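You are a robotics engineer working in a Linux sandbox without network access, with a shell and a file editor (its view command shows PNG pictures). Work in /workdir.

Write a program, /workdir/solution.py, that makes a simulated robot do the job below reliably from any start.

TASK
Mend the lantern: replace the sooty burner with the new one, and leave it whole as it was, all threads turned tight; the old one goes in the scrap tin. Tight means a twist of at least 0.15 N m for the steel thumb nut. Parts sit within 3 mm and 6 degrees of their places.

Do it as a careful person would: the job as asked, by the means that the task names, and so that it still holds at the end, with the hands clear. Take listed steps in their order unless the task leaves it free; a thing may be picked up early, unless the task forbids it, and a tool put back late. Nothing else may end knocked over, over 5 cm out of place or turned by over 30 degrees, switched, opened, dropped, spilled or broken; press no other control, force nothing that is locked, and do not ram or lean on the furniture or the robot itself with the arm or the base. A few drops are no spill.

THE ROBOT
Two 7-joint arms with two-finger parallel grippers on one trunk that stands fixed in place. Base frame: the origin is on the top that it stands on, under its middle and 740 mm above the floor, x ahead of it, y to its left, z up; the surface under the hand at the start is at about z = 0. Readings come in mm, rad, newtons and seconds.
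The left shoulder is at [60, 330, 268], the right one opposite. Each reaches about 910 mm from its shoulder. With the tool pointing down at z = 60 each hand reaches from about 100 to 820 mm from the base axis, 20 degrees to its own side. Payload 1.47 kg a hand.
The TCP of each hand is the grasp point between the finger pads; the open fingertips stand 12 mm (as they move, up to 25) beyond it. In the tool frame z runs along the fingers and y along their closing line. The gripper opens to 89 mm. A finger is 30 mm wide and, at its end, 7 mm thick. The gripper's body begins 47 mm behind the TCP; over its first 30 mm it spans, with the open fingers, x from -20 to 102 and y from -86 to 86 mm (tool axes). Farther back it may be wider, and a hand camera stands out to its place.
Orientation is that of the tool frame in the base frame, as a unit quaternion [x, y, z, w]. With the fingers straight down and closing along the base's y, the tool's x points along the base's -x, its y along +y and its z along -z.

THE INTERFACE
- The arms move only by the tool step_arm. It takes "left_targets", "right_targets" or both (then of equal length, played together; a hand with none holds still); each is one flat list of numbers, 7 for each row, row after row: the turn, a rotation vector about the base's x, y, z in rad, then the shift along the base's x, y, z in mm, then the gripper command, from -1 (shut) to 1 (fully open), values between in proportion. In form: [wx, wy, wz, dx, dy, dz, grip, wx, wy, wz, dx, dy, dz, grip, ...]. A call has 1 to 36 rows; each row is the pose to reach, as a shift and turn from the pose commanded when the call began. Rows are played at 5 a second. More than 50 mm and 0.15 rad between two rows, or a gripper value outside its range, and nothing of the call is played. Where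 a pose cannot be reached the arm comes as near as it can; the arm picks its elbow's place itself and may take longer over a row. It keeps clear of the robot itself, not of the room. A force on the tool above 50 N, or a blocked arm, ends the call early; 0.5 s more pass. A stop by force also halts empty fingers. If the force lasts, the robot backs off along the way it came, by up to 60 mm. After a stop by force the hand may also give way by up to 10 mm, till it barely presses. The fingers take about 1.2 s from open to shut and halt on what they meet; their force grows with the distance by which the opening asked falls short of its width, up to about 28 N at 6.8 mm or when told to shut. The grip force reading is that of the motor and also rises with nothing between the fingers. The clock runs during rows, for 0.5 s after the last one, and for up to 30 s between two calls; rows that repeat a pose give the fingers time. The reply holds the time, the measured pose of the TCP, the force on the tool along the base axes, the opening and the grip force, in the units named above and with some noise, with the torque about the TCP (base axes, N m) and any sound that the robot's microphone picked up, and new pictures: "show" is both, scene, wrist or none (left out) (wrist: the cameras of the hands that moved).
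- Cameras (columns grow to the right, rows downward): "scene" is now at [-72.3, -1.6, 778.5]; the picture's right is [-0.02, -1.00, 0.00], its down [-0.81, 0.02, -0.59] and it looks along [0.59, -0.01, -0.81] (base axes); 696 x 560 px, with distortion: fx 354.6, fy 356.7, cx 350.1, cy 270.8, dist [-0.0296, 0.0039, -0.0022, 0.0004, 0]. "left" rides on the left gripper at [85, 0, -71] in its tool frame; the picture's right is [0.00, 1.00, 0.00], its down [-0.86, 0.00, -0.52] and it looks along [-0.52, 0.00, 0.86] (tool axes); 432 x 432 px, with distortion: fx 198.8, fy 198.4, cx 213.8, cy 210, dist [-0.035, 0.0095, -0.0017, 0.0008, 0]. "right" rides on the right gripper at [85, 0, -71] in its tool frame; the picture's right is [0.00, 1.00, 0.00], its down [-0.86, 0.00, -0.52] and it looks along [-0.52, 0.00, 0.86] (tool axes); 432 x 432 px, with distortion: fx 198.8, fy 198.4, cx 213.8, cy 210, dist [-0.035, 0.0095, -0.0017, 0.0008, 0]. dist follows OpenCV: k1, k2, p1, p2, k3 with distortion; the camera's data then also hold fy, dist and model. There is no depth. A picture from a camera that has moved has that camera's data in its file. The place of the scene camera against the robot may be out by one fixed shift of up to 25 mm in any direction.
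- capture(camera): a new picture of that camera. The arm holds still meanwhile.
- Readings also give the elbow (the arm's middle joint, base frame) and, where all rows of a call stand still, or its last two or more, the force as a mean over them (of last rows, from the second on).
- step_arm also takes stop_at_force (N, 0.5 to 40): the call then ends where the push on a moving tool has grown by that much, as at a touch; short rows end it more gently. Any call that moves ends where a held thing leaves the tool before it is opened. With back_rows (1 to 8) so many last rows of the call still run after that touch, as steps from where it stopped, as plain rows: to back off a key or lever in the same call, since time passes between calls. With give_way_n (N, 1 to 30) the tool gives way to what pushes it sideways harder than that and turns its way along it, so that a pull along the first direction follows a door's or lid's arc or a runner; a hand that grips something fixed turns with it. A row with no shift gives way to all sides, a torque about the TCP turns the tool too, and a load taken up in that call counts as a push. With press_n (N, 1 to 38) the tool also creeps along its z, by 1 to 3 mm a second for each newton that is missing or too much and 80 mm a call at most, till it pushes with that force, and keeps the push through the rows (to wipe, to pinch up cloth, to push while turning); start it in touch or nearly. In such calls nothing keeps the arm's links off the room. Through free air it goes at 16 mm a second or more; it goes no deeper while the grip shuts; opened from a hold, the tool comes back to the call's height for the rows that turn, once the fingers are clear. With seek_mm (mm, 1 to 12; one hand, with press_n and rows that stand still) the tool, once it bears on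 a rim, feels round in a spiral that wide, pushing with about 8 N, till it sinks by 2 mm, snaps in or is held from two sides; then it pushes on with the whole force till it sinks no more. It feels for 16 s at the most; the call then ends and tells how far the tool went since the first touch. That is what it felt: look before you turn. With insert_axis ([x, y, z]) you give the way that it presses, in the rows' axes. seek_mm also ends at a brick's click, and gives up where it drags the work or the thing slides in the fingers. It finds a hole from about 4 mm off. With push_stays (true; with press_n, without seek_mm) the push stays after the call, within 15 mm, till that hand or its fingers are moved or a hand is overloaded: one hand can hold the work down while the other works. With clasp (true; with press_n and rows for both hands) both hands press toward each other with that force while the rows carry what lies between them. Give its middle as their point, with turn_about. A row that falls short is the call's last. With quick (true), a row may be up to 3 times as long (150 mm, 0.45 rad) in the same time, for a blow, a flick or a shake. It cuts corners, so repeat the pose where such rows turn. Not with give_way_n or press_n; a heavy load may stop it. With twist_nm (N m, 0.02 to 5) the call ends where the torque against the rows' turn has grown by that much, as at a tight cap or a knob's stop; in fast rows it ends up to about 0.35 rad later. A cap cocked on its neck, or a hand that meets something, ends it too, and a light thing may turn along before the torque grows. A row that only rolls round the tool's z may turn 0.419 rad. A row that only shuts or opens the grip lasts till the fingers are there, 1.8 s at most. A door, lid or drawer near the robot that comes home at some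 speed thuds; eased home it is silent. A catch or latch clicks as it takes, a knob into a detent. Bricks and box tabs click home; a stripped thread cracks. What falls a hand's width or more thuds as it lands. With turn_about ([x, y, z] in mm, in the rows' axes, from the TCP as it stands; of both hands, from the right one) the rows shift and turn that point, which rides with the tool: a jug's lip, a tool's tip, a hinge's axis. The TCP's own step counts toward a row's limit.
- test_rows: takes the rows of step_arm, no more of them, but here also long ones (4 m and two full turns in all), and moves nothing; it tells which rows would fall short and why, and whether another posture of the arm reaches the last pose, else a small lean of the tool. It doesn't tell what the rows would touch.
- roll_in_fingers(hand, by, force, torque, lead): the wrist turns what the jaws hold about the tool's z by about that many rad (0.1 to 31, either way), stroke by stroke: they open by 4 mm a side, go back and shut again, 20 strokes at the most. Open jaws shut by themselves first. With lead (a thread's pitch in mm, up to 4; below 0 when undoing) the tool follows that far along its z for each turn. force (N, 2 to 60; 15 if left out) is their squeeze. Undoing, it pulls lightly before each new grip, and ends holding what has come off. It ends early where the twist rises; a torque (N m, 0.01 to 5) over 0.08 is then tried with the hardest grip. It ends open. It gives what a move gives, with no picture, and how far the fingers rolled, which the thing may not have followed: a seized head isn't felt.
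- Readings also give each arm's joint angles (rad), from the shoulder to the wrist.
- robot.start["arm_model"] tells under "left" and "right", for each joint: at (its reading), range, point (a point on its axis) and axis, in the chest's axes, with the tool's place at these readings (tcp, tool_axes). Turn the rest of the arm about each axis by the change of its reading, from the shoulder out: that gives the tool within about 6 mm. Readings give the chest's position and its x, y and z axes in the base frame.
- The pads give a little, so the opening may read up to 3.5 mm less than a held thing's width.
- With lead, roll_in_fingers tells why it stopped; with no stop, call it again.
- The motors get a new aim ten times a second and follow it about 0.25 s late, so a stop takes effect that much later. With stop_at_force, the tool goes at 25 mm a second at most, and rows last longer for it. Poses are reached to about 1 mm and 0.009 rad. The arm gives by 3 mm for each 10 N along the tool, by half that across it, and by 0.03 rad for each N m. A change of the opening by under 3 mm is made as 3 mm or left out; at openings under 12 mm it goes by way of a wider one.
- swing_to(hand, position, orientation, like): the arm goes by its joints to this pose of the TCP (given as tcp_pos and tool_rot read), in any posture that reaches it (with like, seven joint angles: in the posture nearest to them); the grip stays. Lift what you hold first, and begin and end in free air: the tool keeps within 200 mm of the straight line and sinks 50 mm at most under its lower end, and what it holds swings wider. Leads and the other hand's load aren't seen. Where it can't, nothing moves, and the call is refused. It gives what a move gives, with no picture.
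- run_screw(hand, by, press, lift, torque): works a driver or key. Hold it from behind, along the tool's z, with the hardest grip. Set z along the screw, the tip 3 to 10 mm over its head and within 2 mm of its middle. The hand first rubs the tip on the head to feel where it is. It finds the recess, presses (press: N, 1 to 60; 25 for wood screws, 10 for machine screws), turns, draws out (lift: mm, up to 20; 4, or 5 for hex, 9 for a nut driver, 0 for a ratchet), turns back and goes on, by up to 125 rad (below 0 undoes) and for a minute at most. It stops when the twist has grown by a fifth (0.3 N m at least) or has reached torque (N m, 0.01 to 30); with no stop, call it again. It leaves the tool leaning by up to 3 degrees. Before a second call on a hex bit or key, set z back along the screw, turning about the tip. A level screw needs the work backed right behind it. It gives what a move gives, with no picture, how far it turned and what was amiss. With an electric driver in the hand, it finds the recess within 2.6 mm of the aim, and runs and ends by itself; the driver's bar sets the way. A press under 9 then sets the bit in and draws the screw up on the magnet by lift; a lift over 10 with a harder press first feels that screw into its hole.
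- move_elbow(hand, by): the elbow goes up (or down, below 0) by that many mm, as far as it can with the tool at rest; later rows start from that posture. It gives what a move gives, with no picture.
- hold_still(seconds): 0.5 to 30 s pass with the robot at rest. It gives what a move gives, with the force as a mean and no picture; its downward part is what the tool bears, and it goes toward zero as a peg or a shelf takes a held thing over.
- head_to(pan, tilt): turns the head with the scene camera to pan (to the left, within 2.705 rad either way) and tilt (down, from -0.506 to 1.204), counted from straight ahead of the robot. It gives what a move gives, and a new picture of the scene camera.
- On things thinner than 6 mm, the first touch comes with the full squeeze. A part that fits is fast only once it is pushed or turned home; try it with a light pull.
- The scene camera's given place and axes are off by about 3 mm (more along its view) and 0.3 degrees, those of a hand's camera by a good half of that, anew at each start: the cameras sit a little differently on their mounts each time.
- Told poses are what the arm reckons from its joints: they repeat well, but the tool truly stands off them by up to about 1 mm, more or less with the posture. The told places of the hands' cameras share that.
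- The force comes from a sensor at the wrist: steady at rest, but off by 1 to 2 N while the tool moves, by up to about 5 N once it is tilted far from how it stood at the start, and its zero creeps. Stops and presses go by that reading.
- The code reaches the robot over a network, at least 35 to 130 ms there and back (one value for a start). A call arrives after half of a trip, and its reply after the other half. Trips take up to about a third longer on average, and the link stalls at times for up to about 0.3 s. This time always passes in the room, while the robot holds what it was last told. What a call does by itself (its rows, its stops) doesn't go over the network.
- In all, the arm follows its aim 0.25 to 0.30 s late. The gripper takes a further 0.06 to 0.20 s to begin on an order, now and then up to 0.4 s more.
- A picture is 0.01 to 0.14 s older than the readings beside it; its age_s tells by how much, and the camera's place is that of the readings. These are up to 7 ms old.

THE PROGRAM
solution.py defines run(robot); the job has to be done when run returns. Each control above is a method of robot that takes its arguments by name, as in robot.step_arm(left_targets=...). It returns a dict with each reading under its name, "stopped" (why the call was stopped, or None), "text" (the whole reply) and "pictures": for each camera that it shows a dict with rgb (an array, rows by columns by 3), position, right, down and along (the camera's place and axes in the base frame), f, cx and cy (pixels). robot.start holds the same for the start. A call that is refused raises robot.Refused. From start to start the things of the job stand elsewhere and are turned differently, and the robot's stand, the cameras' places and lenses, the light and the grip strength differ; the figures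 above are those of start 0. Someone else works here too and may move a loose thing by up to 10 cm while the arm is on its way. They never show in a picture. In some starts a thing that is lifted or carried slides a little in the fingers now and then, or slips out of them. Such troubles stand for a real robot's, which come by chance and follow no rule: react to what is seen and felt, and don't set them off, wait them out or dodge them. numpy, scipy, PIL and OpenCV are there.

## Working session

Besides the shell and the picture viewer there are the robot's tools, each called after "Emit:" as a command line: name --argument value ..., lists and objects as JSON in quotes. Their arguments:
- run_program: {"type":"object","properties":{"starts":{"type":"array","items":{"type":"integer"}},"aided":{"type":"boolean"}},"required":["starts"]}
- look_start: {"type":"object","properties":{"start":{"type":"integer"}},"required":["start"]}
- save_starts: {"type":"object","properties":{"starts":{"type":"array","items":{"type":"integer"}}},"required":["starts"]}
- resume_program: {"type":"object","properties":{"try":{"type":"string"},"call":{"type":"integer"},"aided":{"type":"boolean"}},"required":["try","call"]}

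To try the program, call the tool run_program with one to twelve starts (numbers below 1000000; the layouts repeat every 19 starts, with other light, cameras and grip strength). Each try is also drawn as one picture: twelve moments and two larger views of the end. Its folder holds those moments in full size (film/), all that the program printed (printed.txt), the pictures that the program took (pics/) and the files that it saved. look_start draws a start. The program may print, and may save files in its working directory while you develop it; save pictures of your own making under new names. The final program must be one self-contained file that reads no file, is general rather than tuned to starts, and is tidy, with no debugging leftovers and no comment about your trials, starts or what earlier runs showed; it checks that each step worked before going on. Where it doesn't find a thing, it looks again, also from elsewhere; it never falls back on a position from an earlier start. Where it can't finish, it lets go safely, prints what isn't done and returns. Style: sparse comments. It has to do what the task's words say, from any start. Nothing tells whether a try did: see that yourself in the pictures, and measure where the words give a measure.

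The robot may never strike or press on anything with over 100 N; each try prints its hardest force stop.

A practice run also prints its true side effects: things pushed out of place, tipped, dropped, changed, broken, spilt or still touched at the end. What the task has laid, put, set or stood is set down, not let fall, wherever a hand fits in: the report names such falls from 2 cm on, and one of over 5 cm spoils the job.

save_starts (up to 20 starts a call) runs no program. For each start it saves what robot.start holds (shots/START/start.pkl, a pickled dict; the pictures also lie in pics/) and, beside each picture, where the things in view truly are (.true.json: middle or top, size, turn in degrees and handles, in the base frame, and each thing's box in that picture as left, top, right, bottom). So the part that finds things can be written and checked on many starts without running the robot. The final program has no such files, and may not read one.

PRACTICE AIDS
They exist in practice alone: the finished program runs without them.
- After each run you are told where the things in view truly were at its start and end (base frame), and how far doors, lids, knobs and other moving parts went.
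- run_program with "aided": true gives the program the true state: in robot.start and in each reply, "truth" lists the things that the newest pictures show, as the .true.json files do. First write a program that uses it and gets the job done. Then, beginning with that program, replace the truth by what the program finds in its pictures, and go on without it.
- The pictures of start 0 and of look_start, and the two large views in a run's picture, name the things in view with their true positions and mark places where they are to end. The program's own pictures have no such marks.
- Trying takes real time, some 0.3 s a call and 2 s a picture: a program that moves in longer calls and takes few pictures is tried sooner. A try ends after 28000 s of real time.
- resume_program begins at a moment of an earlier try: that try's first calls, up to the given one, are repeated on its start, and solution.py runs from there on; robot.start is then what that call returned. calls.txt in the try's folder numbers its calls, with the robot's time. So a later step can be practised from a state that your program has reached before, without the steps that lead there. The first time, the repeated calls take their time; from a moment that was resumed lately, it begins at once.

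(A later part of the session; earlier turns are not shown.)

```bash
cd /workdir && awk '$1>=33 && $1<=70' runs/025_start17/log.txt | cut -c1-150; cat dev/e9.py | head -70; cut -c1-170 runs/009_start17/log.txt | tail -75
```

```text
33 capture {'camera': 'right'}
34 61.2 swing r like=[0.57, -0.03, 0.0, 1.99, 0.0, 1.18, 0.58] osition=[453.69, -80.16, 255.46] -> [453.6, -80.6, 255.4] y-1.1 F [0.0, 0.0, 0.0] T 0.0
35 62.0 step_ r targets=1 -> [453.8, -80.6, 255.4] y-1.0 F [-0.2, -0.3, 0.0] T 0.0 w 88.8  
36 63.8 step_ r targets=1 -> [453.8, -80.6, 255.3] y-1.0 F [-0.1, -0.2, 0.0] T 0.0 w 32.0  
37 capture {'camera': 'right'}
38 64.7 step_ r targets=1 -> [452.7, -80.1, 255.1] y-1.0 F [0.1, -0.1, -0.1] T 0.0 w 32.0  
39 68.3 step_ r targets=15 t_force=4 -> [453.4, -80.2, 185.5] y-1.0 F [-0.2, 0.6, -0.1] T 0.0 w 32.0  
40 70.5 step_ r targets=4 -> [453.2, -79.8, 185.2] y-46.3 F [-1.0, -0.3, 0.4] T -0.02 w 24.1  
41 71.4 step_ r targets=27 wist_nm=0.1 -> [453.1, -79.8, 185.2] y-45.4 F [0.1, 0.2, -0.2] T 0.2 w 24.1  stopped in row 2 (right hand): the torque grew
42 73.8 step_ r targets=4 -> [453.2, -80.3, 185.8] y-16.6 F [-0.2, -0.5, 0.8] T 0.0 w 23.1  
43 76.2 step_ r targets=3 -> [453.1, -80.3, 185.6] y-31.6 F [0.1, 0.1, 0.1] T 0.0 w 23.1  
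44 78.6 step_ r targets=3 -> [453.1, -80.3, 185.4] y-46.7 F [0.2, 0.6, 0.2] T -0.01 w 24.1  
45 79.5 step_ r targets=1 -> [453.0, -80.4, 185.3] y-46.7 F [-0.4, 0.2, 0.0] T 0.0 w 28.1  
46 80.7 hold_ r seconds=0.6 -> [453.0, -80.3, 185.4] y-46.7 F [-0.2, 0.2, -0.4] T 0.01 w 28.1  
47 82.9 step_ r targets=4 -> [453.0, -80.4, 186.3] y-16.3 F [-0.3, -0.2, 0.6] T 0.0 w 23.1  
48 84.0 hold_ r seconds=0.6 -> [452.9, -80.2, 186.6] y-16.3 F [-0.5, -1.0, 0.8] T -0.03 w 23.1  
49 84.8 step_ r targets=1 -> [452.9, -80.3, 186.6] y-13.7 F [-2.4, -1.1, 3.9] T -0.14 w 23.1  
50 85.9 hold_ r seconds=0.6 -> [452.9, -80.3, 186.6] y-13.6 F [-1.8, -1.1, 4.1] T -0.08 w 23.1  
51 86.7 step_ r targets=1 -> [452.9, -80.3, 186.6] y-10.9 F [-1.8, -1.2, 4.0] T -0.11 w 23.1  
52 87.9 hold_ r seconds=0.6 -> [452.9, -80.3, 186.6] y-10.8 F [-1.8, -1.4, 3.9] T -0.06 w 23.1  
53 88.7 step_ r targets=1 -> [452.9, -80.3, 186.6] y-7.8 F [-1.8, -1.3, 3.5] T -0.08 w 22.8  
54 89.8 hold_ r seconds=0.6 -> [452.9, -80.3, 186.6] y-7.7 F [-1.7, -1.3, 3.6] T -0.05 w 22.8  
55 90.6 step_ r targets=1 -> [452.9, -80.3, 186.6] y-4.4 F [-1.6, -1.8, 4.0] T -0.05 w 22.8  
56 91.7 hold_ r seconds=0.6 -> [452.9, -80.3, 186.6] y-4.4 F [-1.7, -1.6, 4.1] T -0.04 w 22.8  
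57 92.5 step_ r targets=1 -> [452.9, -80.3, 186.6] y-1.7 F [-2.7, -1.9, 6.0] T -0.05 w 22.8  
58 93.7 hold_ r seconds=0.6 -> [452.9, -80.2, 186.6] y-1.5 F [-2.6, -2.3, 5.8] T -0.04 w 22.8  
59 94.4 step_ r targets=1 -> [452.9, -80.3, 186.6] y1.4 F [-1.8, -1.6, 4.1] T -0.02 w 22.8  
60 95.6 hold_ r seconds=0.6 -> [452.9, -80.3, 186.6] y1.4 F [-1.6, -1.6, 4.1] T -0.01 w 22.8  
61 96.4 step_ r targets=1 -> [453.0, -80.3, 186.5] y4.2 F [-1.7, -2.0, 3.6] T -0.03 w 22.8  
62 97.5 hold_ r seconds=0.6 -> [453.0, -80.3, 186.5] y4.2 F [-1.7, -1.7, 3.9] T -0.03 w 22.8  
63 98.3 step_ r targets=1 -> [453.4, -80.2, 186.5] y7.6 F [-2.1, -2.5, 6.0] T -0.04 w 22.4  
64 99.5 hold_ r seconds=0.6 -> [453.4, -80.2, 186.5] y7.7 F [-2.2, -2.3, 5.8] T -0.03 w 22.4  
65 100.2 step_ r targets=1 -> [453.4, -80.2, 186.5] y10.4 F [-1.7, -1.7, 4.4] T -0.03 w 22.4  
66 101.4 hold_ r seconds=0.6 -> [453.4, -80.2, 186.5] y10.4 F [-1.6, -2.0, 4.2] T -0.03 w 22.4  
67 102.2 step_ r targets=1 -> [453.6, -80.3, 186.6] y13.2 F [-1.6, -1.7, 4.0] T -0.03 w 22.4  
68 103.3 hold_ r seconds=0.6 -> [453.6, -80.3, 186.6] y13.2 F [-1.6, -1.6, 4.1] T -0.03 w 22.4  
69 104.1 step_ r targets=1 -> [453.6, -80.3, 186.6] y16.4 F [-2.0, -2.1, 5.7] T -0.03 w 22.4  
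70 105.2 hold_ r seconds=0.6 -> [453.7, -80.2, 186.6] y16.4 F [-2.1, -1.8, 6.0] T -0.03 w 22.4  
def undo(b,h,N,yaw):
    z=186.
    D=lambda a: down(yaw+np.radians(a))
    op=gcmd(28)
    b.move(h,N+[0,0,245],D(0),g=gcmd(34),hold=2); b.snap(h,'above nut')
    b.move(h,N+[0,0,205],D(-22.5),hold=2); b.snap(h,'near nut')
    b.move(h,N+[0,0,z],v=15,hold=1,stop_at_force=5); brief(b,h)
    b.move(h,g=-1); brief(b,h,'shut')
    b.move(h,R=D(-5),w=0.05); brief(b,h,'crack')
    b.move(h,R=D(45),w=0.4)
    for k in range(10):
        st=[]
        for j in range(3):
            st+=[(N+[0,0,z],D(45),op)]+[(N+[0,0,z],D(a),op) for a in (22.5,0,-22.5,-45)]+[(N+[0,0,z],D(-45),-1)]
            st+=[(N+[0,0,z+(a+45)/360],D(a),-1) for a in (-22.5,0,22.5,45,45)]
            z+=0.25
        rows(b,h,st); brief(b,h,k)
        if k%3==0: tr(b.snap(h,'stroke'),('nut',))
    b.move(h,R=D(45),hold=4); print(b.last.get(h+'_mean force'))
    for dz in (1,2,4,10):
        b.move(h,N+[0,0,z+dz],v=3,hold=3); brief(b,h,'pull');  print(b.last.get(h+'_mean force'))
    b.move(h,N+[0,0,z+16],D(0),hold=1); tr(b.snap(h,'nut held low'),('nut',))
    b.move(h,N+[0,0,250],D(0),hold=1); b.snap(h,'nut held')
def put(b,h,P,z,op,tag,up=250):
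    b.move(h,[*P,up]); b.move(h,[*P,z+8],hold=1); b.snap(h,tag+' over table')
    b.move(h,[*P,z-3],v=1.5,stop_at_force=2); brief(b,h,'put')
    b.move(h,g=gcmd(op)); b.snap(h,tag+' let go')
    b.move(h,[*P,z+40],hold=1); b.snap(h,tag+' on table')
    b.move(h,[*P,up],hold=1); tr(b.snap(h,tag+' on table far'),(tag,))
def run(robot):
    b=Bot(robot)
    base=find(robot.start,'base')[0]; L=np.array(base['centre'])*[1,1,0]
    h='right'
    try:
        B=np.array([489,98,0.])+6*np.array([np.cos(np.radians(-46)),np.sin(np.radians(-46)),0])
        b.move(h,[400,-250,300],down(1.5)); b.move(h,R=down(0))
        b.move('left',B+[0,0,300],down(-1.5))
        for yaw,z in ((-90,200),(-90,100),(-90,60),(-150,60),(-30,60),(30,60),(90,60)):
            b.move('left',B+[0,0,z],down(np.radians(yaw)),hold=2); b.snap('left','new burner')
        for cam in ([0,130,110],[0,150,75]):
            p,R=look_pose(B+cam,B+[0,0,-15],(0,0,1)); p[2]=max(p[2],30)
            b.move('left',p,R,hold=2); brief(b,'left'); b.snap('left','new burner side')
        b.move('left',[450,200,200],down(1.5)); b.move('left',[450,300,300],down(0))
        for i,P in enumerate([(380,-260),(440,-260)]):
            b.move(h,L+[0,0,260],down(0),hold=1); r=b.snap(h,'over')
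            N=sorted([np.array(t['centre'])*[1,1,0] for t in find(r,'nut') if t['centre'][2]>100],key=lambda p:p[0])[0]
            undo(b,h,N,np.radians(find(r,'base')[0]['yaw']+180))
            put(b,h,P,30,36,'nut')
        b.move(h,L+[0,0,260],down(0),hold=1); r=b.snap(h,'no nuts'); tr(r)
        base=find(r,'base')[0]; L=np.array(base['centre'])*[1,1,0]; yaw=np.radians(base['yaw']+180)
        b.move(h,L+[0,0,250],down(yaw+1.57),g=gcmd(20),hold=1); b.snap(h,'no nuts')
        b.move(h,L+[0,0,250],down(yaw))
        b.move(h,L+[0,0,216],hold=4); print(b.last.get(h+'_mean force'))
        b.move(h,g=-1); brief(b,h,'ring'); b.snap(h,'hood gripped')
        b.move(h,L+[0,0,246],v=4,hold=4); brief(b,h,'hood up'); print(b.last.get(h+'_mean force')); tr(b.snap(h,'hood held'))
        put(b,h,(560,-280),72,20,'hood')
        for a in (0,45,90):
            b.move(h,L+[0,0,220],down(yaw+np.radians(a)),g=1,hold=2); b.snap(h,'no hood')
    finally:
        b.dump()
[] t=10.7 p=[454.1, -80.3, 188.3] yaw=21.6 F=[-0.2, 0.3, 0.0] T=[-0.04, -0.02, 0.01] w=32.0 gf=0.1 
[shut] t=12.6 p=[454.1, -80.3, 188.4] yaw=21.6 F=[0.1, 0.0, 0.2] T=[-0.02, -0.01, 0.01] w=22.1 gf=28.0 
[press] t=13.8 p=[454.1, -80.3, 188.4] yaw=21.6 F=[-1.0, -0.5, 2.7] T=[-0.02, -0.04, 0.01] w=22.1 gf=28.0 
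[press] t=15.0 p=[454.1, -80.2, 188.4] yaw=21.6 F=[-2.0, -1.1, 4.6] T=[-0.02, -0.01, 0.0] w=22.1 gf=27.6 
[press] t=16.2 p=[454.1, -80.2, 188.4] yaw=21.6 F=[-2.7, -1.5, 6.5] T=[-0.05, 0.05, 0.0] w=22.1 gf=28.3 
[2] t=17.2 p=[454.3, -80.1, 188.4] yaw=20.0 F=[-2.1, -1.9, 6.3] T=[-0.03, 0.09, 0.18] w=22.4 gf=27.9 
[4] t=18.1 p=[454.4, -80.0, 188.3] yaw=18.2 F=[-2.3, -1.7, 6.3] T=[-0.06, 0.05, 0.21] w=22.4 gf=28.6 
[6] t=19.1 p=[454.5, -79.8, 188.3] yaw=16.0 F=[-1.2, -0.2, 5.6] T=[-0.03, 0.09, 0.28] w=22.4 gf=27.9 
     T lantern base [506.0, -82.0, 84.0] 179.0 0 [0.0, 167.0]
     T steel thumb nut [558.0, -83.0, 163.0] 179.0 0 [156.0, 171.0]
     T steel thumb nut [454.0, -80.0, 163.0] 175.0 0 [156.0, 171.0]
[8] t=20.2 p=[454.5, -79.8, 188.3] yaw=14.3 F=[-1.4, -0.2, 5.8] T=[-0.03, 0.05, 0.23] w=22.4 gf=27.6 
[10] t=21.1 p=[454.4, -79.8, 188.2] yaw=12.2 F=[-1.4, -0.1, 5.4] T=[-0.03, 0.04, 0.28] w=22.4 gf=28.2 
     T lantern base [506.0, -82.0, 84.0] 179.0 0 [0.0, 167.0]
     T steel thumb nut [558.0, -83.0, 163.0] 179.0 0 [156.0, 171.0]
     T steel thumb nut [454.0, -80.0, 163.0] 172.0 0 [156.0, 171.0]
[13] t=22.2 p=[455.3, -79.8, 188.2] yaw=9.1 F=[1.0, 0.6, 4.9] T=[-0.04, 0.04, 0.23] w=22.4 gf=28.2 
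[16] t=23.2 p=[455.1, -79.7, 188.1] yaw=6.1 F=[0.5, 0.5, 4.8] T=[-0.01, -0.04, 0.22] w=22.4 gf=27.7 
[20] t=24.3 p=[455.3, -79.6, 188.1] yaw=1.9 F=[0.8, 0.5, 4.5] T=[-0.03, -0.04, 0.23] w=22.4 gf=27.7 
     T lantern base [506.0, -88.0, 84.0] 171.0 0 [0.0, 167.0]
     T steel thumb nut [557.0, -96.0, 163.0] 171.0 0 [156.0, 171.0]
     T steel thumb nut [455.0, -79.0, 163.0] 162.0 0 [156.0, 171.0]
[0.16, 0.13, 0.11, 0.11]
[press] t=29.8 p=[455.3, -79.6, 188.1] yaw=1.7 F=[0.1, 0.4, 6.8] T=[-0.09, 0.07, 0.11] w=22.4 gf=27.7 
[press] t=31.0 p=[455.3, -79.5, 188.1] yaw=1.7 F=[-0.9, 0.0, 8.6] T=[-0.1, 0.08, 0.11] w=22.4 gf=27.9 
[press] t=32.1 p=[455.3, -79.6, 188.1] yaw=1.7 F=[1.4, 1.3, 2.9] T=[-0.02, -0.03, 0.1] w=22.4 gf=27.5 
[open] t=33.7 p=[454.4, -80.8, 186.0] yaw=1.7 F=[-0.1, 0.0, -0.1] T=[0.0, -0.01, 0.0] w=31.7 gf=0.1 
```

```bash
cd /workdir && for s in 11 3 0; do echo == $s; grep -E "^(STEP|  [A-Z]|PRINT|END)" runs/025_start$s/log.txt | sed -E 's/ truetilt 0//; s/\([-0-9.]+ [-0-9.]+ ([-0-9.]+) y[-0-9.]+ t([0-9.]+)\)/z\1 t\2/; s/thumb //' | grep -E "GRIP|CAL|PRINT|WRENCH|CONFIRM lantern" | cut -c1-130 | head -$([ $s = 11 ] && echo 75 || echo 40); done
```

```text
== 11
  CONFIRM lantern  z-0.0 t0.0 q0.67[-0.2, 0.0, -0.0] err(1.2 -0.0 -0.0 y-0)
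  CAL left 3 [-1.26  0.71  1.58] [-0.2   0.02 -0.15] level -0.75 bias [-0.05 -0.77  0.3 ] q0.72[0.1, -0.1, -0.7] err(1.4 -0.0 0.0 
  CONFIRM lantern  z0.0 t0.0 q0.78[0.2, -0.0, 0.0] err(1.4 0.1 0.0 y-0)
  WRENCH first nut 1 0.09
  GRIP first nut z69.5 t0.9 q0.94[-1.4, -0.2, -0.0] q0.95[-0.0, -0.2, -1.4] err(-0.0 -0.4 1.5 y0)
  CONFIRM lantern  z0.0 t0.0 q0.79[1.1, -0.0, -0.0] err(1.5 -0.0 0.0 y0)
  WRENCH second nut 1 0.09000000000000001
  GRIP second nut z68.1 t0.3 q0.93[-0.7, -0.5, -0.0] err(0.1 0.8 0.1 y0)
  CONFIRM lantern  z0.0 t0.0 q0.76[-0.6, -0.5, 0.0] err(2.7 -0.3 0.0 y0)
  GRIP hood z68.2 t0.3 q0.86[0.2, -0.3, 0.0] err(1.0 0.0 0.2 y-1)
  CONFIRM lantern  z0.0 t0.0 q0.71[-0.0, -0.5, 0.0] err(1.6 -0.6 0.0 y0)
  GRIP globe z68.4 t0.3 q0.59[0.1, 0.2, -0.0] err(-0.4 1.4 0.4 y0)
  CONFIRM lantern  z0.0 t0.0 q0.77[-0.2, 0.5, -0.0] err(1.1 1.0 0.0 y-0)
  CAL right 3 [-0.17  1.03 -1.35] [-0.21  0.13  0.07] level -1.61 bias [0.36 0.88 0.06] q0.82[-0.3, -0.1, -1.6] err(1.0 0.7 0.0 y0
  CONFIRM lantern  z0.0 t0.0 q0.79[0.4, -0.0, 0.0] err(1.2 1.0 0.0 y0)
  GRIP sooty burner z72.4 t0.8 q0.66[-2.2, 0.5, -0.0] q0.64[-0.3, -0.1, -3.7] err(-0.0 1.9 4.4 y-0)
  GRIP new burner z195.7 t0.1 q0.93[-0.6, 0.5, 0.0] err(0.6 -0.3 -0.3 y0)
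  CONFIRM lantern  z-0.0 t0.0 q0.89[-0.5, 0.2, -0.0] err(0.8 0.7 -0.0 y0)
  GRIP new burner z49.6 t0.2 q0.91[-0.8, 0.4, -0.0] err(0.4 -0.9 0.6 y0)
  GRIP new burner z49.2 t0.1 q0.90[0.5, -0.4, 0.0] err(-0.1 -0.6 0.2 y1)
  GRIP new burner z49.9 t0.1 q0.91[-0.1, -0.2, 0.0] err(-0.1 -1.2 -0.1 y2)
  GRIP new burner z48.9 t0.2 q0.90[0.1, 0.2, 0.0] err(0.7 -0.8 -0.1 y1)
  GRIP new burner z48.9 t0.4 q0.88[-0.2, 0.0, 0.0] err(0.4 -1.4 -0.1 y2)
  GRIP new burner z49.5 t0.1 q0.91[-0.3, 0.0, -0.0] err(0.4 -1.7 -0.5 y1)
  GRIP new burner z49.5 t0.1 q0.88[0.6, 0.1, 0.0] err(0.2 -0.9 0.5 y1)
  GRIP new burner z49.3 t0.1 q0.92[-0.4, -0.1, -0.0] err(-0.2 -1.3 0.3 y2)
  GRIP new burner z49.4 t0.1 q0.91[-0.2, 0.2, 0.0] err(-0.2 -1.4 0.4 y1)
  GRIP new burner z49.8 t0.1 q0.91[-0.0, -0.4, 0.0] err(-0.2 -0.9 -0.2 y2)
  GRIP new burner z49.6 t0.2 q0.90[0.4, 0.4, 0.0] err(0.0 -0.9 -0.4 y2)
  GRIP new burner z49.7 t0.1 q0.90[-0.1, -0.0, 0.0] err(0.6 -1.5 -0.3 y1)
  CONFIRM lantern  z-0.0 t0.0 q0.91[0.3, 0.4, 0.0] err(0.6 1.1 -0.0 y0)
  GRIP globe z96.7 t0.6 q0.53[-0.5, 0.6, 0.0] err(0.3 2.0 0.7 y0) truetilt 1
  CONFIRM lantern  z-0.0 t0.0 q0.66[0.0, 0.3, -0.0] err(1.9 -0.1 -0.0 y-2)
  GRIP globe z60.0 t0.1 q0.57[0.2, 0.4, 0.0] err(-0.5 0.4 0.0 y0)
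  CONFIRM lantern  z-0.0 t0.0 q0.71[-0.2, 0.2, -0.0] err(1.7 -0.2 -0.0 y0)
  GRIP hood z195.8 t0.2 q0.84[0.8, -0.2, -0.0] err(0.8 0.4 -0.2 y0)
  CONFIRM lantern  z-0.0 t0.0 q0.75[-0.0, 1.0, 0.0] err(2.3 -1.2 -0.0 y-4)
  GRIP hood z164.4 t0.2 q0.80[-0.3, -0.2, 0.0] err(0.8 0.4 0.4 y-0)
  GRIP hood z164.5 t0.2 q0.78[0.1, -0.1, -0.0] err(0.9 -0.2 -0.5 y-0)
  GRIP hood z164.9 t0.5 q0.79[0.2, 0.1, -0.0] err(0.5 -0.6 0.9 y-0) truetilt 1
  GRIP hood z164.2 t0.2 q0.79[0.1, 0.1, -0.0] err(0.2 0.1 0.2 y-0)
  GRIP hood z164.2 t0.4 q0.80[-0.1, -0.4, 0.0] err(1.7 -0.0 0.2 y0)
  GRIP hood z164.3 t0.2 q0.77[-0.3, -0.2, 0.0] err(1.2 0.1 0.3 y-0)
  GRIP hood z164.7 t0.5 q0.81[0.2, 0.3, -0.0] err(1.2 -0.3 0.7 y-0) truetilt 1
  GRIP hood z164.6 t0.2 q0.81[0.1, -0.1, 0.0] err(1.2 -0.3 0.6 y-0)
  GRIP hood z164.7 t0.2 q0.78[-0.2, -0.1, 0.0] err(0.9 -0.3 -0.3 y-0)
  GRIP hood z164.6 t0.3 q0.79[-0.1, 0.1, 0.0] err(0.9 -0.2 0.6 y-0)
  GRIP hood z164.5 t0.5 q0.81[0.0, 0.0, 0.0] err(0.1 -0.6 0.5 y-0)
  GRIP hood z164.4 t0.2 q0.82[-0.0, 0.0, 0.0] err(1.3 -0.1 0.4 y-0)
  GRIP hood z164.1 t0.3 q0.81[-0.3, -0.1, 0.0] err(1.0 -0.1 0.1 y0)
  GRIP hood z165.2 t0.4 q0.78[0.2, 0.1, -0.0] err(0.6 0.0 0.2 y-0)
PRINT While trying to fit the hood: the hood does not go into its seat
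  GRIP hood z68.2 t0.2 q0.86[0.2, -0.1, 0.0] err(0.6 -0.4 0.2 y0)
  GRIP hood z196.8 t0.2 q0.82[0.9, -0.5, 0.0] err(1.4 0.2 0.8 y-0)
  CONFIRM lantern  z-0.0 t0.0 q0.76[-0.1, 0.1, -0.0] err(2.1 -1.2 -0.0 y-1)
  GRIP hood z164.4 t0.3 q0.82[-0.1, 0.0, -0.0] err(0.4 0.5 0.4 y0)
  CONFIRM lantern  z-0.0 t0.0 q0.78[0.8, -0.5, -0.0] err(2.9 -0.8 -0.0 y-0)
  GRIP first nut z226.1 t0.3 q0.96[-0.6, -0.1, -0.0] err(0.1 1.4 0.1 y0)
  CONFIRM lantern  z0.0 t0.0 q0.71[0.7, -0.4, 0.0] err(2.1 -0.4 0.0 y-0)
  GRIP first nut z170.5 t0.3 q0.94[0.4, -0.0, 0.0] err(0.3 1.3 -0.5 y0)
  GRIP first nut z170.5 t0.4 q0.95[-0.2, 0.2, -0.0] err(-0.0 1.8 -0.5 y0) truetilt 1
  GRIP first nut z170.3 t0.3 q0.97[0.0, -0.2, -0.0] err(0.1 1.5 -0.7 y0)
  GRIP first nut z170.3 t0.4 q0.95[-0.1, -0.0, -0.0] err(0.3 0.7 0.3 y0)
  GRIP first nut z170.7 t0.3 q0.96[-0.4, 0.1, -0.0] err(-0.2 1.1 -0.3 y0) truetilt 1
  GRIP first nut z170.5 t0.3 q0.96[0.3, 0.1, 0.0] err(-0.2 0.7 -0.5 y0)
  GRIP first nut z170.1 t0.4 q0.96[0.3, -0.1, 0.0] err(0.4 0.7 0.1 y0) truetilt 1
  GRIP first nut z171.2 t0.3 q0.95[-0.1, 0.0, -0.0] err(0.1 0.8 0.2 y0)
  GRIP first nut z170.5 t0.3 q0.97[-0.1, 0.0, -0.0] err(-0.2 0.6 -0.5 y0)
  GRIP first nut z170.1 t0.4 q0.95[-0.1, -0.0, -0.0] err(0.2 1.6 0.1 y0) truetilt 1
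  GRIP first nut z170.5 t0.3 q0.94[0.1, 0.1, 0.0] err(0.2 0.9 -0.5 y0)
  GRIP first nut z170.9 t0.4 q0.96[-0.2, -0.1, -0.0] err(0.4 1.2 -0.1 y0) truetilt 1
  GRIP first nut z170.2 t0.3 q0.97[0.4, 0.2, 0.0] err(0.1 1.1 0.2 y0)
  GRIP first nut z171.1 t0.3 q0.96[-0.5, 0.1, -0.0] err(-0.2 1.4 0.1 y0)
PRINT While trying to fit the first nut: the first thumb nut does not go into its seat
  GRIP first nut z68.2 t0.2 q0.94[0.2, -0.0, 0.0] err(-0.6 1.0 0.2 y0)
== 3
  CONFIRM lantern  z-0.0 t0.0 q0.77[-0.7, 0.8, -0.0] err(1.6 -0.2 -0.0 y-1)
  CONFIRM lantern  z-0.0 t0.0 q0.59[-0.5, -0.8, -0.0] err(0.2 -0.9 -0.0 y-0)
  CAL left 3 [-0.13 -1.06 -2.53] [-0.17  0.   -0.27] level 0.04 bias [-0.46  0.55  0.11] q0.71[-0.5, -0.2, 0.0] err(0.0 -0.4 0.0 y
  CONFIRM lantern  z0.0 t0.0 q0.74[0.3, 0.6, 0.0] err(0.6 -0.8 0.0 y-0)
  WRENCH first nut 1 0.06999999999999999
  GRIP first nut z68.0 t0.0 q0.95[0.4, 0.1, -0.0] err(-1.1 0.9 -1.0 y0)
  CONFIRM lantern  z0.0 t0.0 q0.80[0.4, 0.2, -0.0] err(0.2 -0.3 0.0 y-1)
  WRENCH second nut 1 0.08
  GRIP second nut z67.7 t0.0 q0.93[-1.0, 0.5, -0.0] err(-1.0 0.1 -0.3 y0)
  CONFIRM lantern  z0.0 t0.0 q0.76[0.1, -0.5, -0.0] err(0.2 -0.3 0.0 y0)
  GRIP hood z68.1 t0.1 q0.86[0.6, 0.1, -0.0] err(-0.1 0.1 0.1 y-1)
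  CONFIRM lantern  z0.0 t0.0 q0.61[0.0, 0.2, 0.0] err(0.4 -0.4 0.0 y0)
  GRIP globe z67.7 t0.3 q0.64[0.4, 0.1, -0.0] err(-0.6 0.4 0.7 y0)
  CONFIRM lantern  z0.0 t0.0 q0.80[-0.1, 0.7, 0.0] err(1.1 -0.4 0.0 y0)
  GRIP sooty burner z68.0 t0.1 q0.87[-1.2, -0.3, 0.0] err(-0.8 -0.3 -0.0 y0)
  GRIP new burner z195.8 t0.3 q0.90[-0.2, 0.4, -0.0] err(0.3 0.5 -0.2 y-1)
  CONFIRM lantern  z0.0 t0.0 q0.89[-0.2, 0.2, -0.0] err(1.3 -0.2 0.0 y0)
  GRIP new burner z49.8 t0.2 q0.79[-0.3, 0.1, -0.0] err(-0.3 0.4 -0.2 y-0)
  GRIP new burner z49.3 t0.4 q0.82[-0.2, 0.2, -0.0] err(-0.4 0.6 0.3 y-0) truetilt 1
  GRIP new burner z49.7 t0.5 q0.83[0.4, 0.1, 0.0] err(-0.5 -0.3 0.7 y-0)
  GRIP new burner z48.9 t0.2 q0.80[-0.2, -0.4, 0.0] err(0.0 -0.0 0.9 y-0)
  GRIP new burner z49.9 t0.4 q0.86[-0.3, 0.2, -0.0] err(0.0 0.6 -0.1 y-1)
  GRIP new burner z49.9 t0.2 q0.81[0.0, -0.1, 0.0] err(-0.1 0.0 -0.1 y0)
  GRIP new burner z49.6 t0.2 q0.80[-0.1, 0.2, -0.0] err(-0.1 0.8 0.6 y0)
  GRIP new burner z49.6 t0.5 q0.85[0.3, -0.1, 0.0] err(-0.1 -0.1 0.6 y-0)
  GRIP new burner z49.5 t0.2 q0.82[-0.0, 0.2, -0.0] err(-0.5 0.4 0.5 y0)
  GRIP new burner z49.2 t0.2 q0.81[-0.2, -0.3, -0.0] err(0.2 0.6 0.2 y-0)
  GRIP new burner z49.2 t0.3 q0.83[0.1, 0.0, 0.0] err(-0.4 0.5 0.2 y-1)
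  GRIP new burner z49.8 t0.3 q0.84[-0.0, 0.0, -0.0] err(0.2 0.6 -0.2 y-1)
  CONFIRM lantern  z0.0 t0.0 q0.86[0.3, 0.0, 0.0] err(1.3 -0.5 0.0 y1)
  GRIP globe z96.3 t0.2 q0.57[-0.9, 0.1, 0.0] err(0.2 0.6 0.3 y0)
  CONFIRM lantern  z0.0 t0.0 q0.69[0.0, -0.5, -0.0] err(0.9 -0.4 0.0 y1)
  CONFIRM lantern  z0.0 t0.0 q0.64[0.2, 0.1, 0.0] err(0.9 -0.6 0.0 y1)
  GRIP hood z196.5 t0.3 q0.75[-0.1, 0.3, -0.0] err(0.8 -0.5 0.5 y-1)
  CONFIRM lantern  z0.0 t0.0 q0.73[0.2, 0.3, 0.0] err(1.2 -0.9 0.0 y-1)
  CONFIRM lantern  z0.0 t0.0 q0.81[1.1, -0.0, 0.0] err(1.0 -0.4 0.0 y-0)
  GRIP first nut z226.0 t0.2 q0.95[-0.5, 0.0, -0.0] err(-0.5 0.1 -0.0 y0)
  CONFIRM lantern  z0.0 t0.0 q0.79[-0.2, 0.2, 0.0] err(1.2 -0.3 0.0 y0)
  GRIP first nut z170.9 t0.1 q0.94[0.5, -0.1, 0.0] err(0.1 -0.2 -0.1 y0)
  GRIP first nut z170.5 t0.2 q0.95[-0.6, -0.1, -0.0] err(-0.0 0.1 0.5 y0)
== 0
  CONFIRM lantern  z0.0 t0.0 q0.75[0.8, 0.1, -0.0] err(1.1 0.4 0.0 y-0)
  CAL left 3 [ 0.68 -0.39 -2.18] [-0.14  0.12  0.01] level 0.0 bias [ 1.09 -0.22 -0.01] q0.77[0.1, -0.1, 0.0] err(1.0 0.4 0.0 y-0)
  CONFIRM lantern  z-0.0 t0.0 q0.84[-0.1, 0.0, -0.0] err(1.1 0.4 -0.0 y-0)
  WRENCH first nut 1 0.06999999999999999
  GRIP first nut z70.3 t1.4 q0.95[-2.5, -0.1, -0.0] q0.98[-0.0, -0.1, -2.6] err(0.6 0.7 2.3 y0)
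  CONFIRM lantern  z0.0 t0.0 q0.69[-0.1, 0.6, -0.0] err(1.0 -0.1 0.0 y-1)
  WRENCH second nut 1 0.060000000000000005
  GRIP second nut z68.0 t0.3 q0.98[0.1, -0.4, 0.0] err(1.0 -0.3 -0.0 y0)
  CONFIRM lantern  z0.0 t0.0 q0.68[-0.6, 1.1, 0.0] err(-0.5 0.2 0.0 y0)
  GRIP hood z63.6 t0.5 q0.73[2.1, 0.3, 0.0] q0.86[0.0, 0.2, 4.7] err(1.4 0.9 0.6 y0)
  CONFIRM lantern  z0.0 t0.0 q0.68[0.2, 0.2, -0.0] err(0.9 -0.0 0.0 y-0)
  GRIP globe z67.7 t0.1 q0.45[-0.5, 0.4, -0.0] err(-0.9 -0.5 -0.3 y0)
  CONFIRM lantern  z0.0 t0.0 q0.84[-0.1, 0.1, -0.0] err(1.0 -0.1 0.0 y-0)
  GRIP sooty burner z67.9 t0.1 q0.96[-0.4, -0.0, -0.0] err(0.9 0.2 -0.1 y-0)
  GRIP new burner z196.0 t0.1 q0.87[0.5, -0.3, -0.0] err(0.5 -0.6 0.0 y0)
  CONFIRM lantern  z0.0 t0.0 q0.86[0.3, 0.5, -0.0] err(1.0 0.9 0.0 y0)
  GRIP new burner z49.4 t0.1 q0.86[0.0, -0.1, -0.0] err(1.0 -0.2 0.4 y1)
  GRIP new burner z49.9 t0.3 q0.82[-0.3, -0.0, 0.0] err(0.2 -0.1 -0.1 y-0)
  GRIP new burner z49.2 t0.2 q0.82[0.1, 0.2, -0.0] err(0.7 -0.5 0.2 y-0)
  GRIP new burner z49.6 t0.2 q0.83[0.1, -0.2, -0.0] err(0.4 -0.7 0.6 y1)
  GRIP new burner z49.7 t0.3 q0.86[0.1, -0.2, -0.0] err(0.4 0.0 0.7 y-0)
  GRIP new burner z49.8 t0.1 q0.81[-0.2, 0.2, 0.0] err(0.5 -0.3 0.8 y-0)
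  CONFIRM lantern  z0.0 t0.0 q0.85[-0.2, -0.2, 0.0] err(1.1 1.1 0.0 y0)
  GRIP globe z95.7 t0.4 q0.59[-0.4, -0.0, 0.0] err(0.2 -0.1 0.7 y0)
  CONFIRM lantern  z0.0 t0.0 q0.78[0.9, 0.4, -0.0] err(0.5 0.3 0.0 y-0)
  GRIP globe z60.6 t0.3 q0.57[-0.4, 0.2, 0.0] err(-1.0 -0.4 0.6 y0)
  CONFIRM lantern  z0.0 t0.0 q0.72[-0.3, 0.5, 0.0] err(1.0 0.0 0.0 y-0)
  GRIP hood z195.6 t0.3 q0.81[-0.0, 0.5, -0.0] err(0.2 0.0 0.6 y-0)
  CONFIRM lantern  z0.0 t0.0 q0.70[0.2, 0.9, 0.0] err(1.3 0.7 0.0 y-1)
  GRIP hood z164.5 t0.2 q0.81[0.2, -0.1, -0.0] err(-0.0 0.1 0.5 y0)
  GRIP hood z164.6 t0.4 q0.81[-0.3, 0.0, -0.0] err(-0.2 0.2 0.6 y-0)
  GRIP hood z164.6 t0.4 q0.83[0.2, -0.0, -0.0] err(0.3 -0.1 0.6 y0)
  CONFIRM lantern  z0.0 t0.0 q0.78[0.3, -0.2, -0.0] err(0.9 0.7 0.0 y-1)
  GRIP first nut z226.2 t0.1 q0.98[-0.0, 0.8, -0.0] err(0.7 -0.6 0.2 y0)
  CONFIRM lantern  z0.0 t0.0 q0.70[-0.7, -0.2, -0.0] err(1.4 1.2 0.0 y-1)
  GRIP first nut z170.4 t0.1 q0.98[-0.4, 0.3, -0.0] err(0.6 -0.5 -0.6 y0)
  GRIP first nut z170.6 t0.1 q0.98[0.1, -0.0, -0.0] err(0.3 -1.1 -0.4 y0)
  GRIP first nut z170.4 t0.4 q0.98[0.2, -0.2, 0.0] err(0.1 -0.0 0.4 y0)
  GRIP first nut z170.9 t0.1 q0.98[0.1, 0.2, -0.0] err(0.0 0.1 -0.1 y0)
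  GRIP first nut z170.7 t0.1 q0.97[0.1, 0.0, -0.0] err(1.0 0.1 0.7 y0)
```

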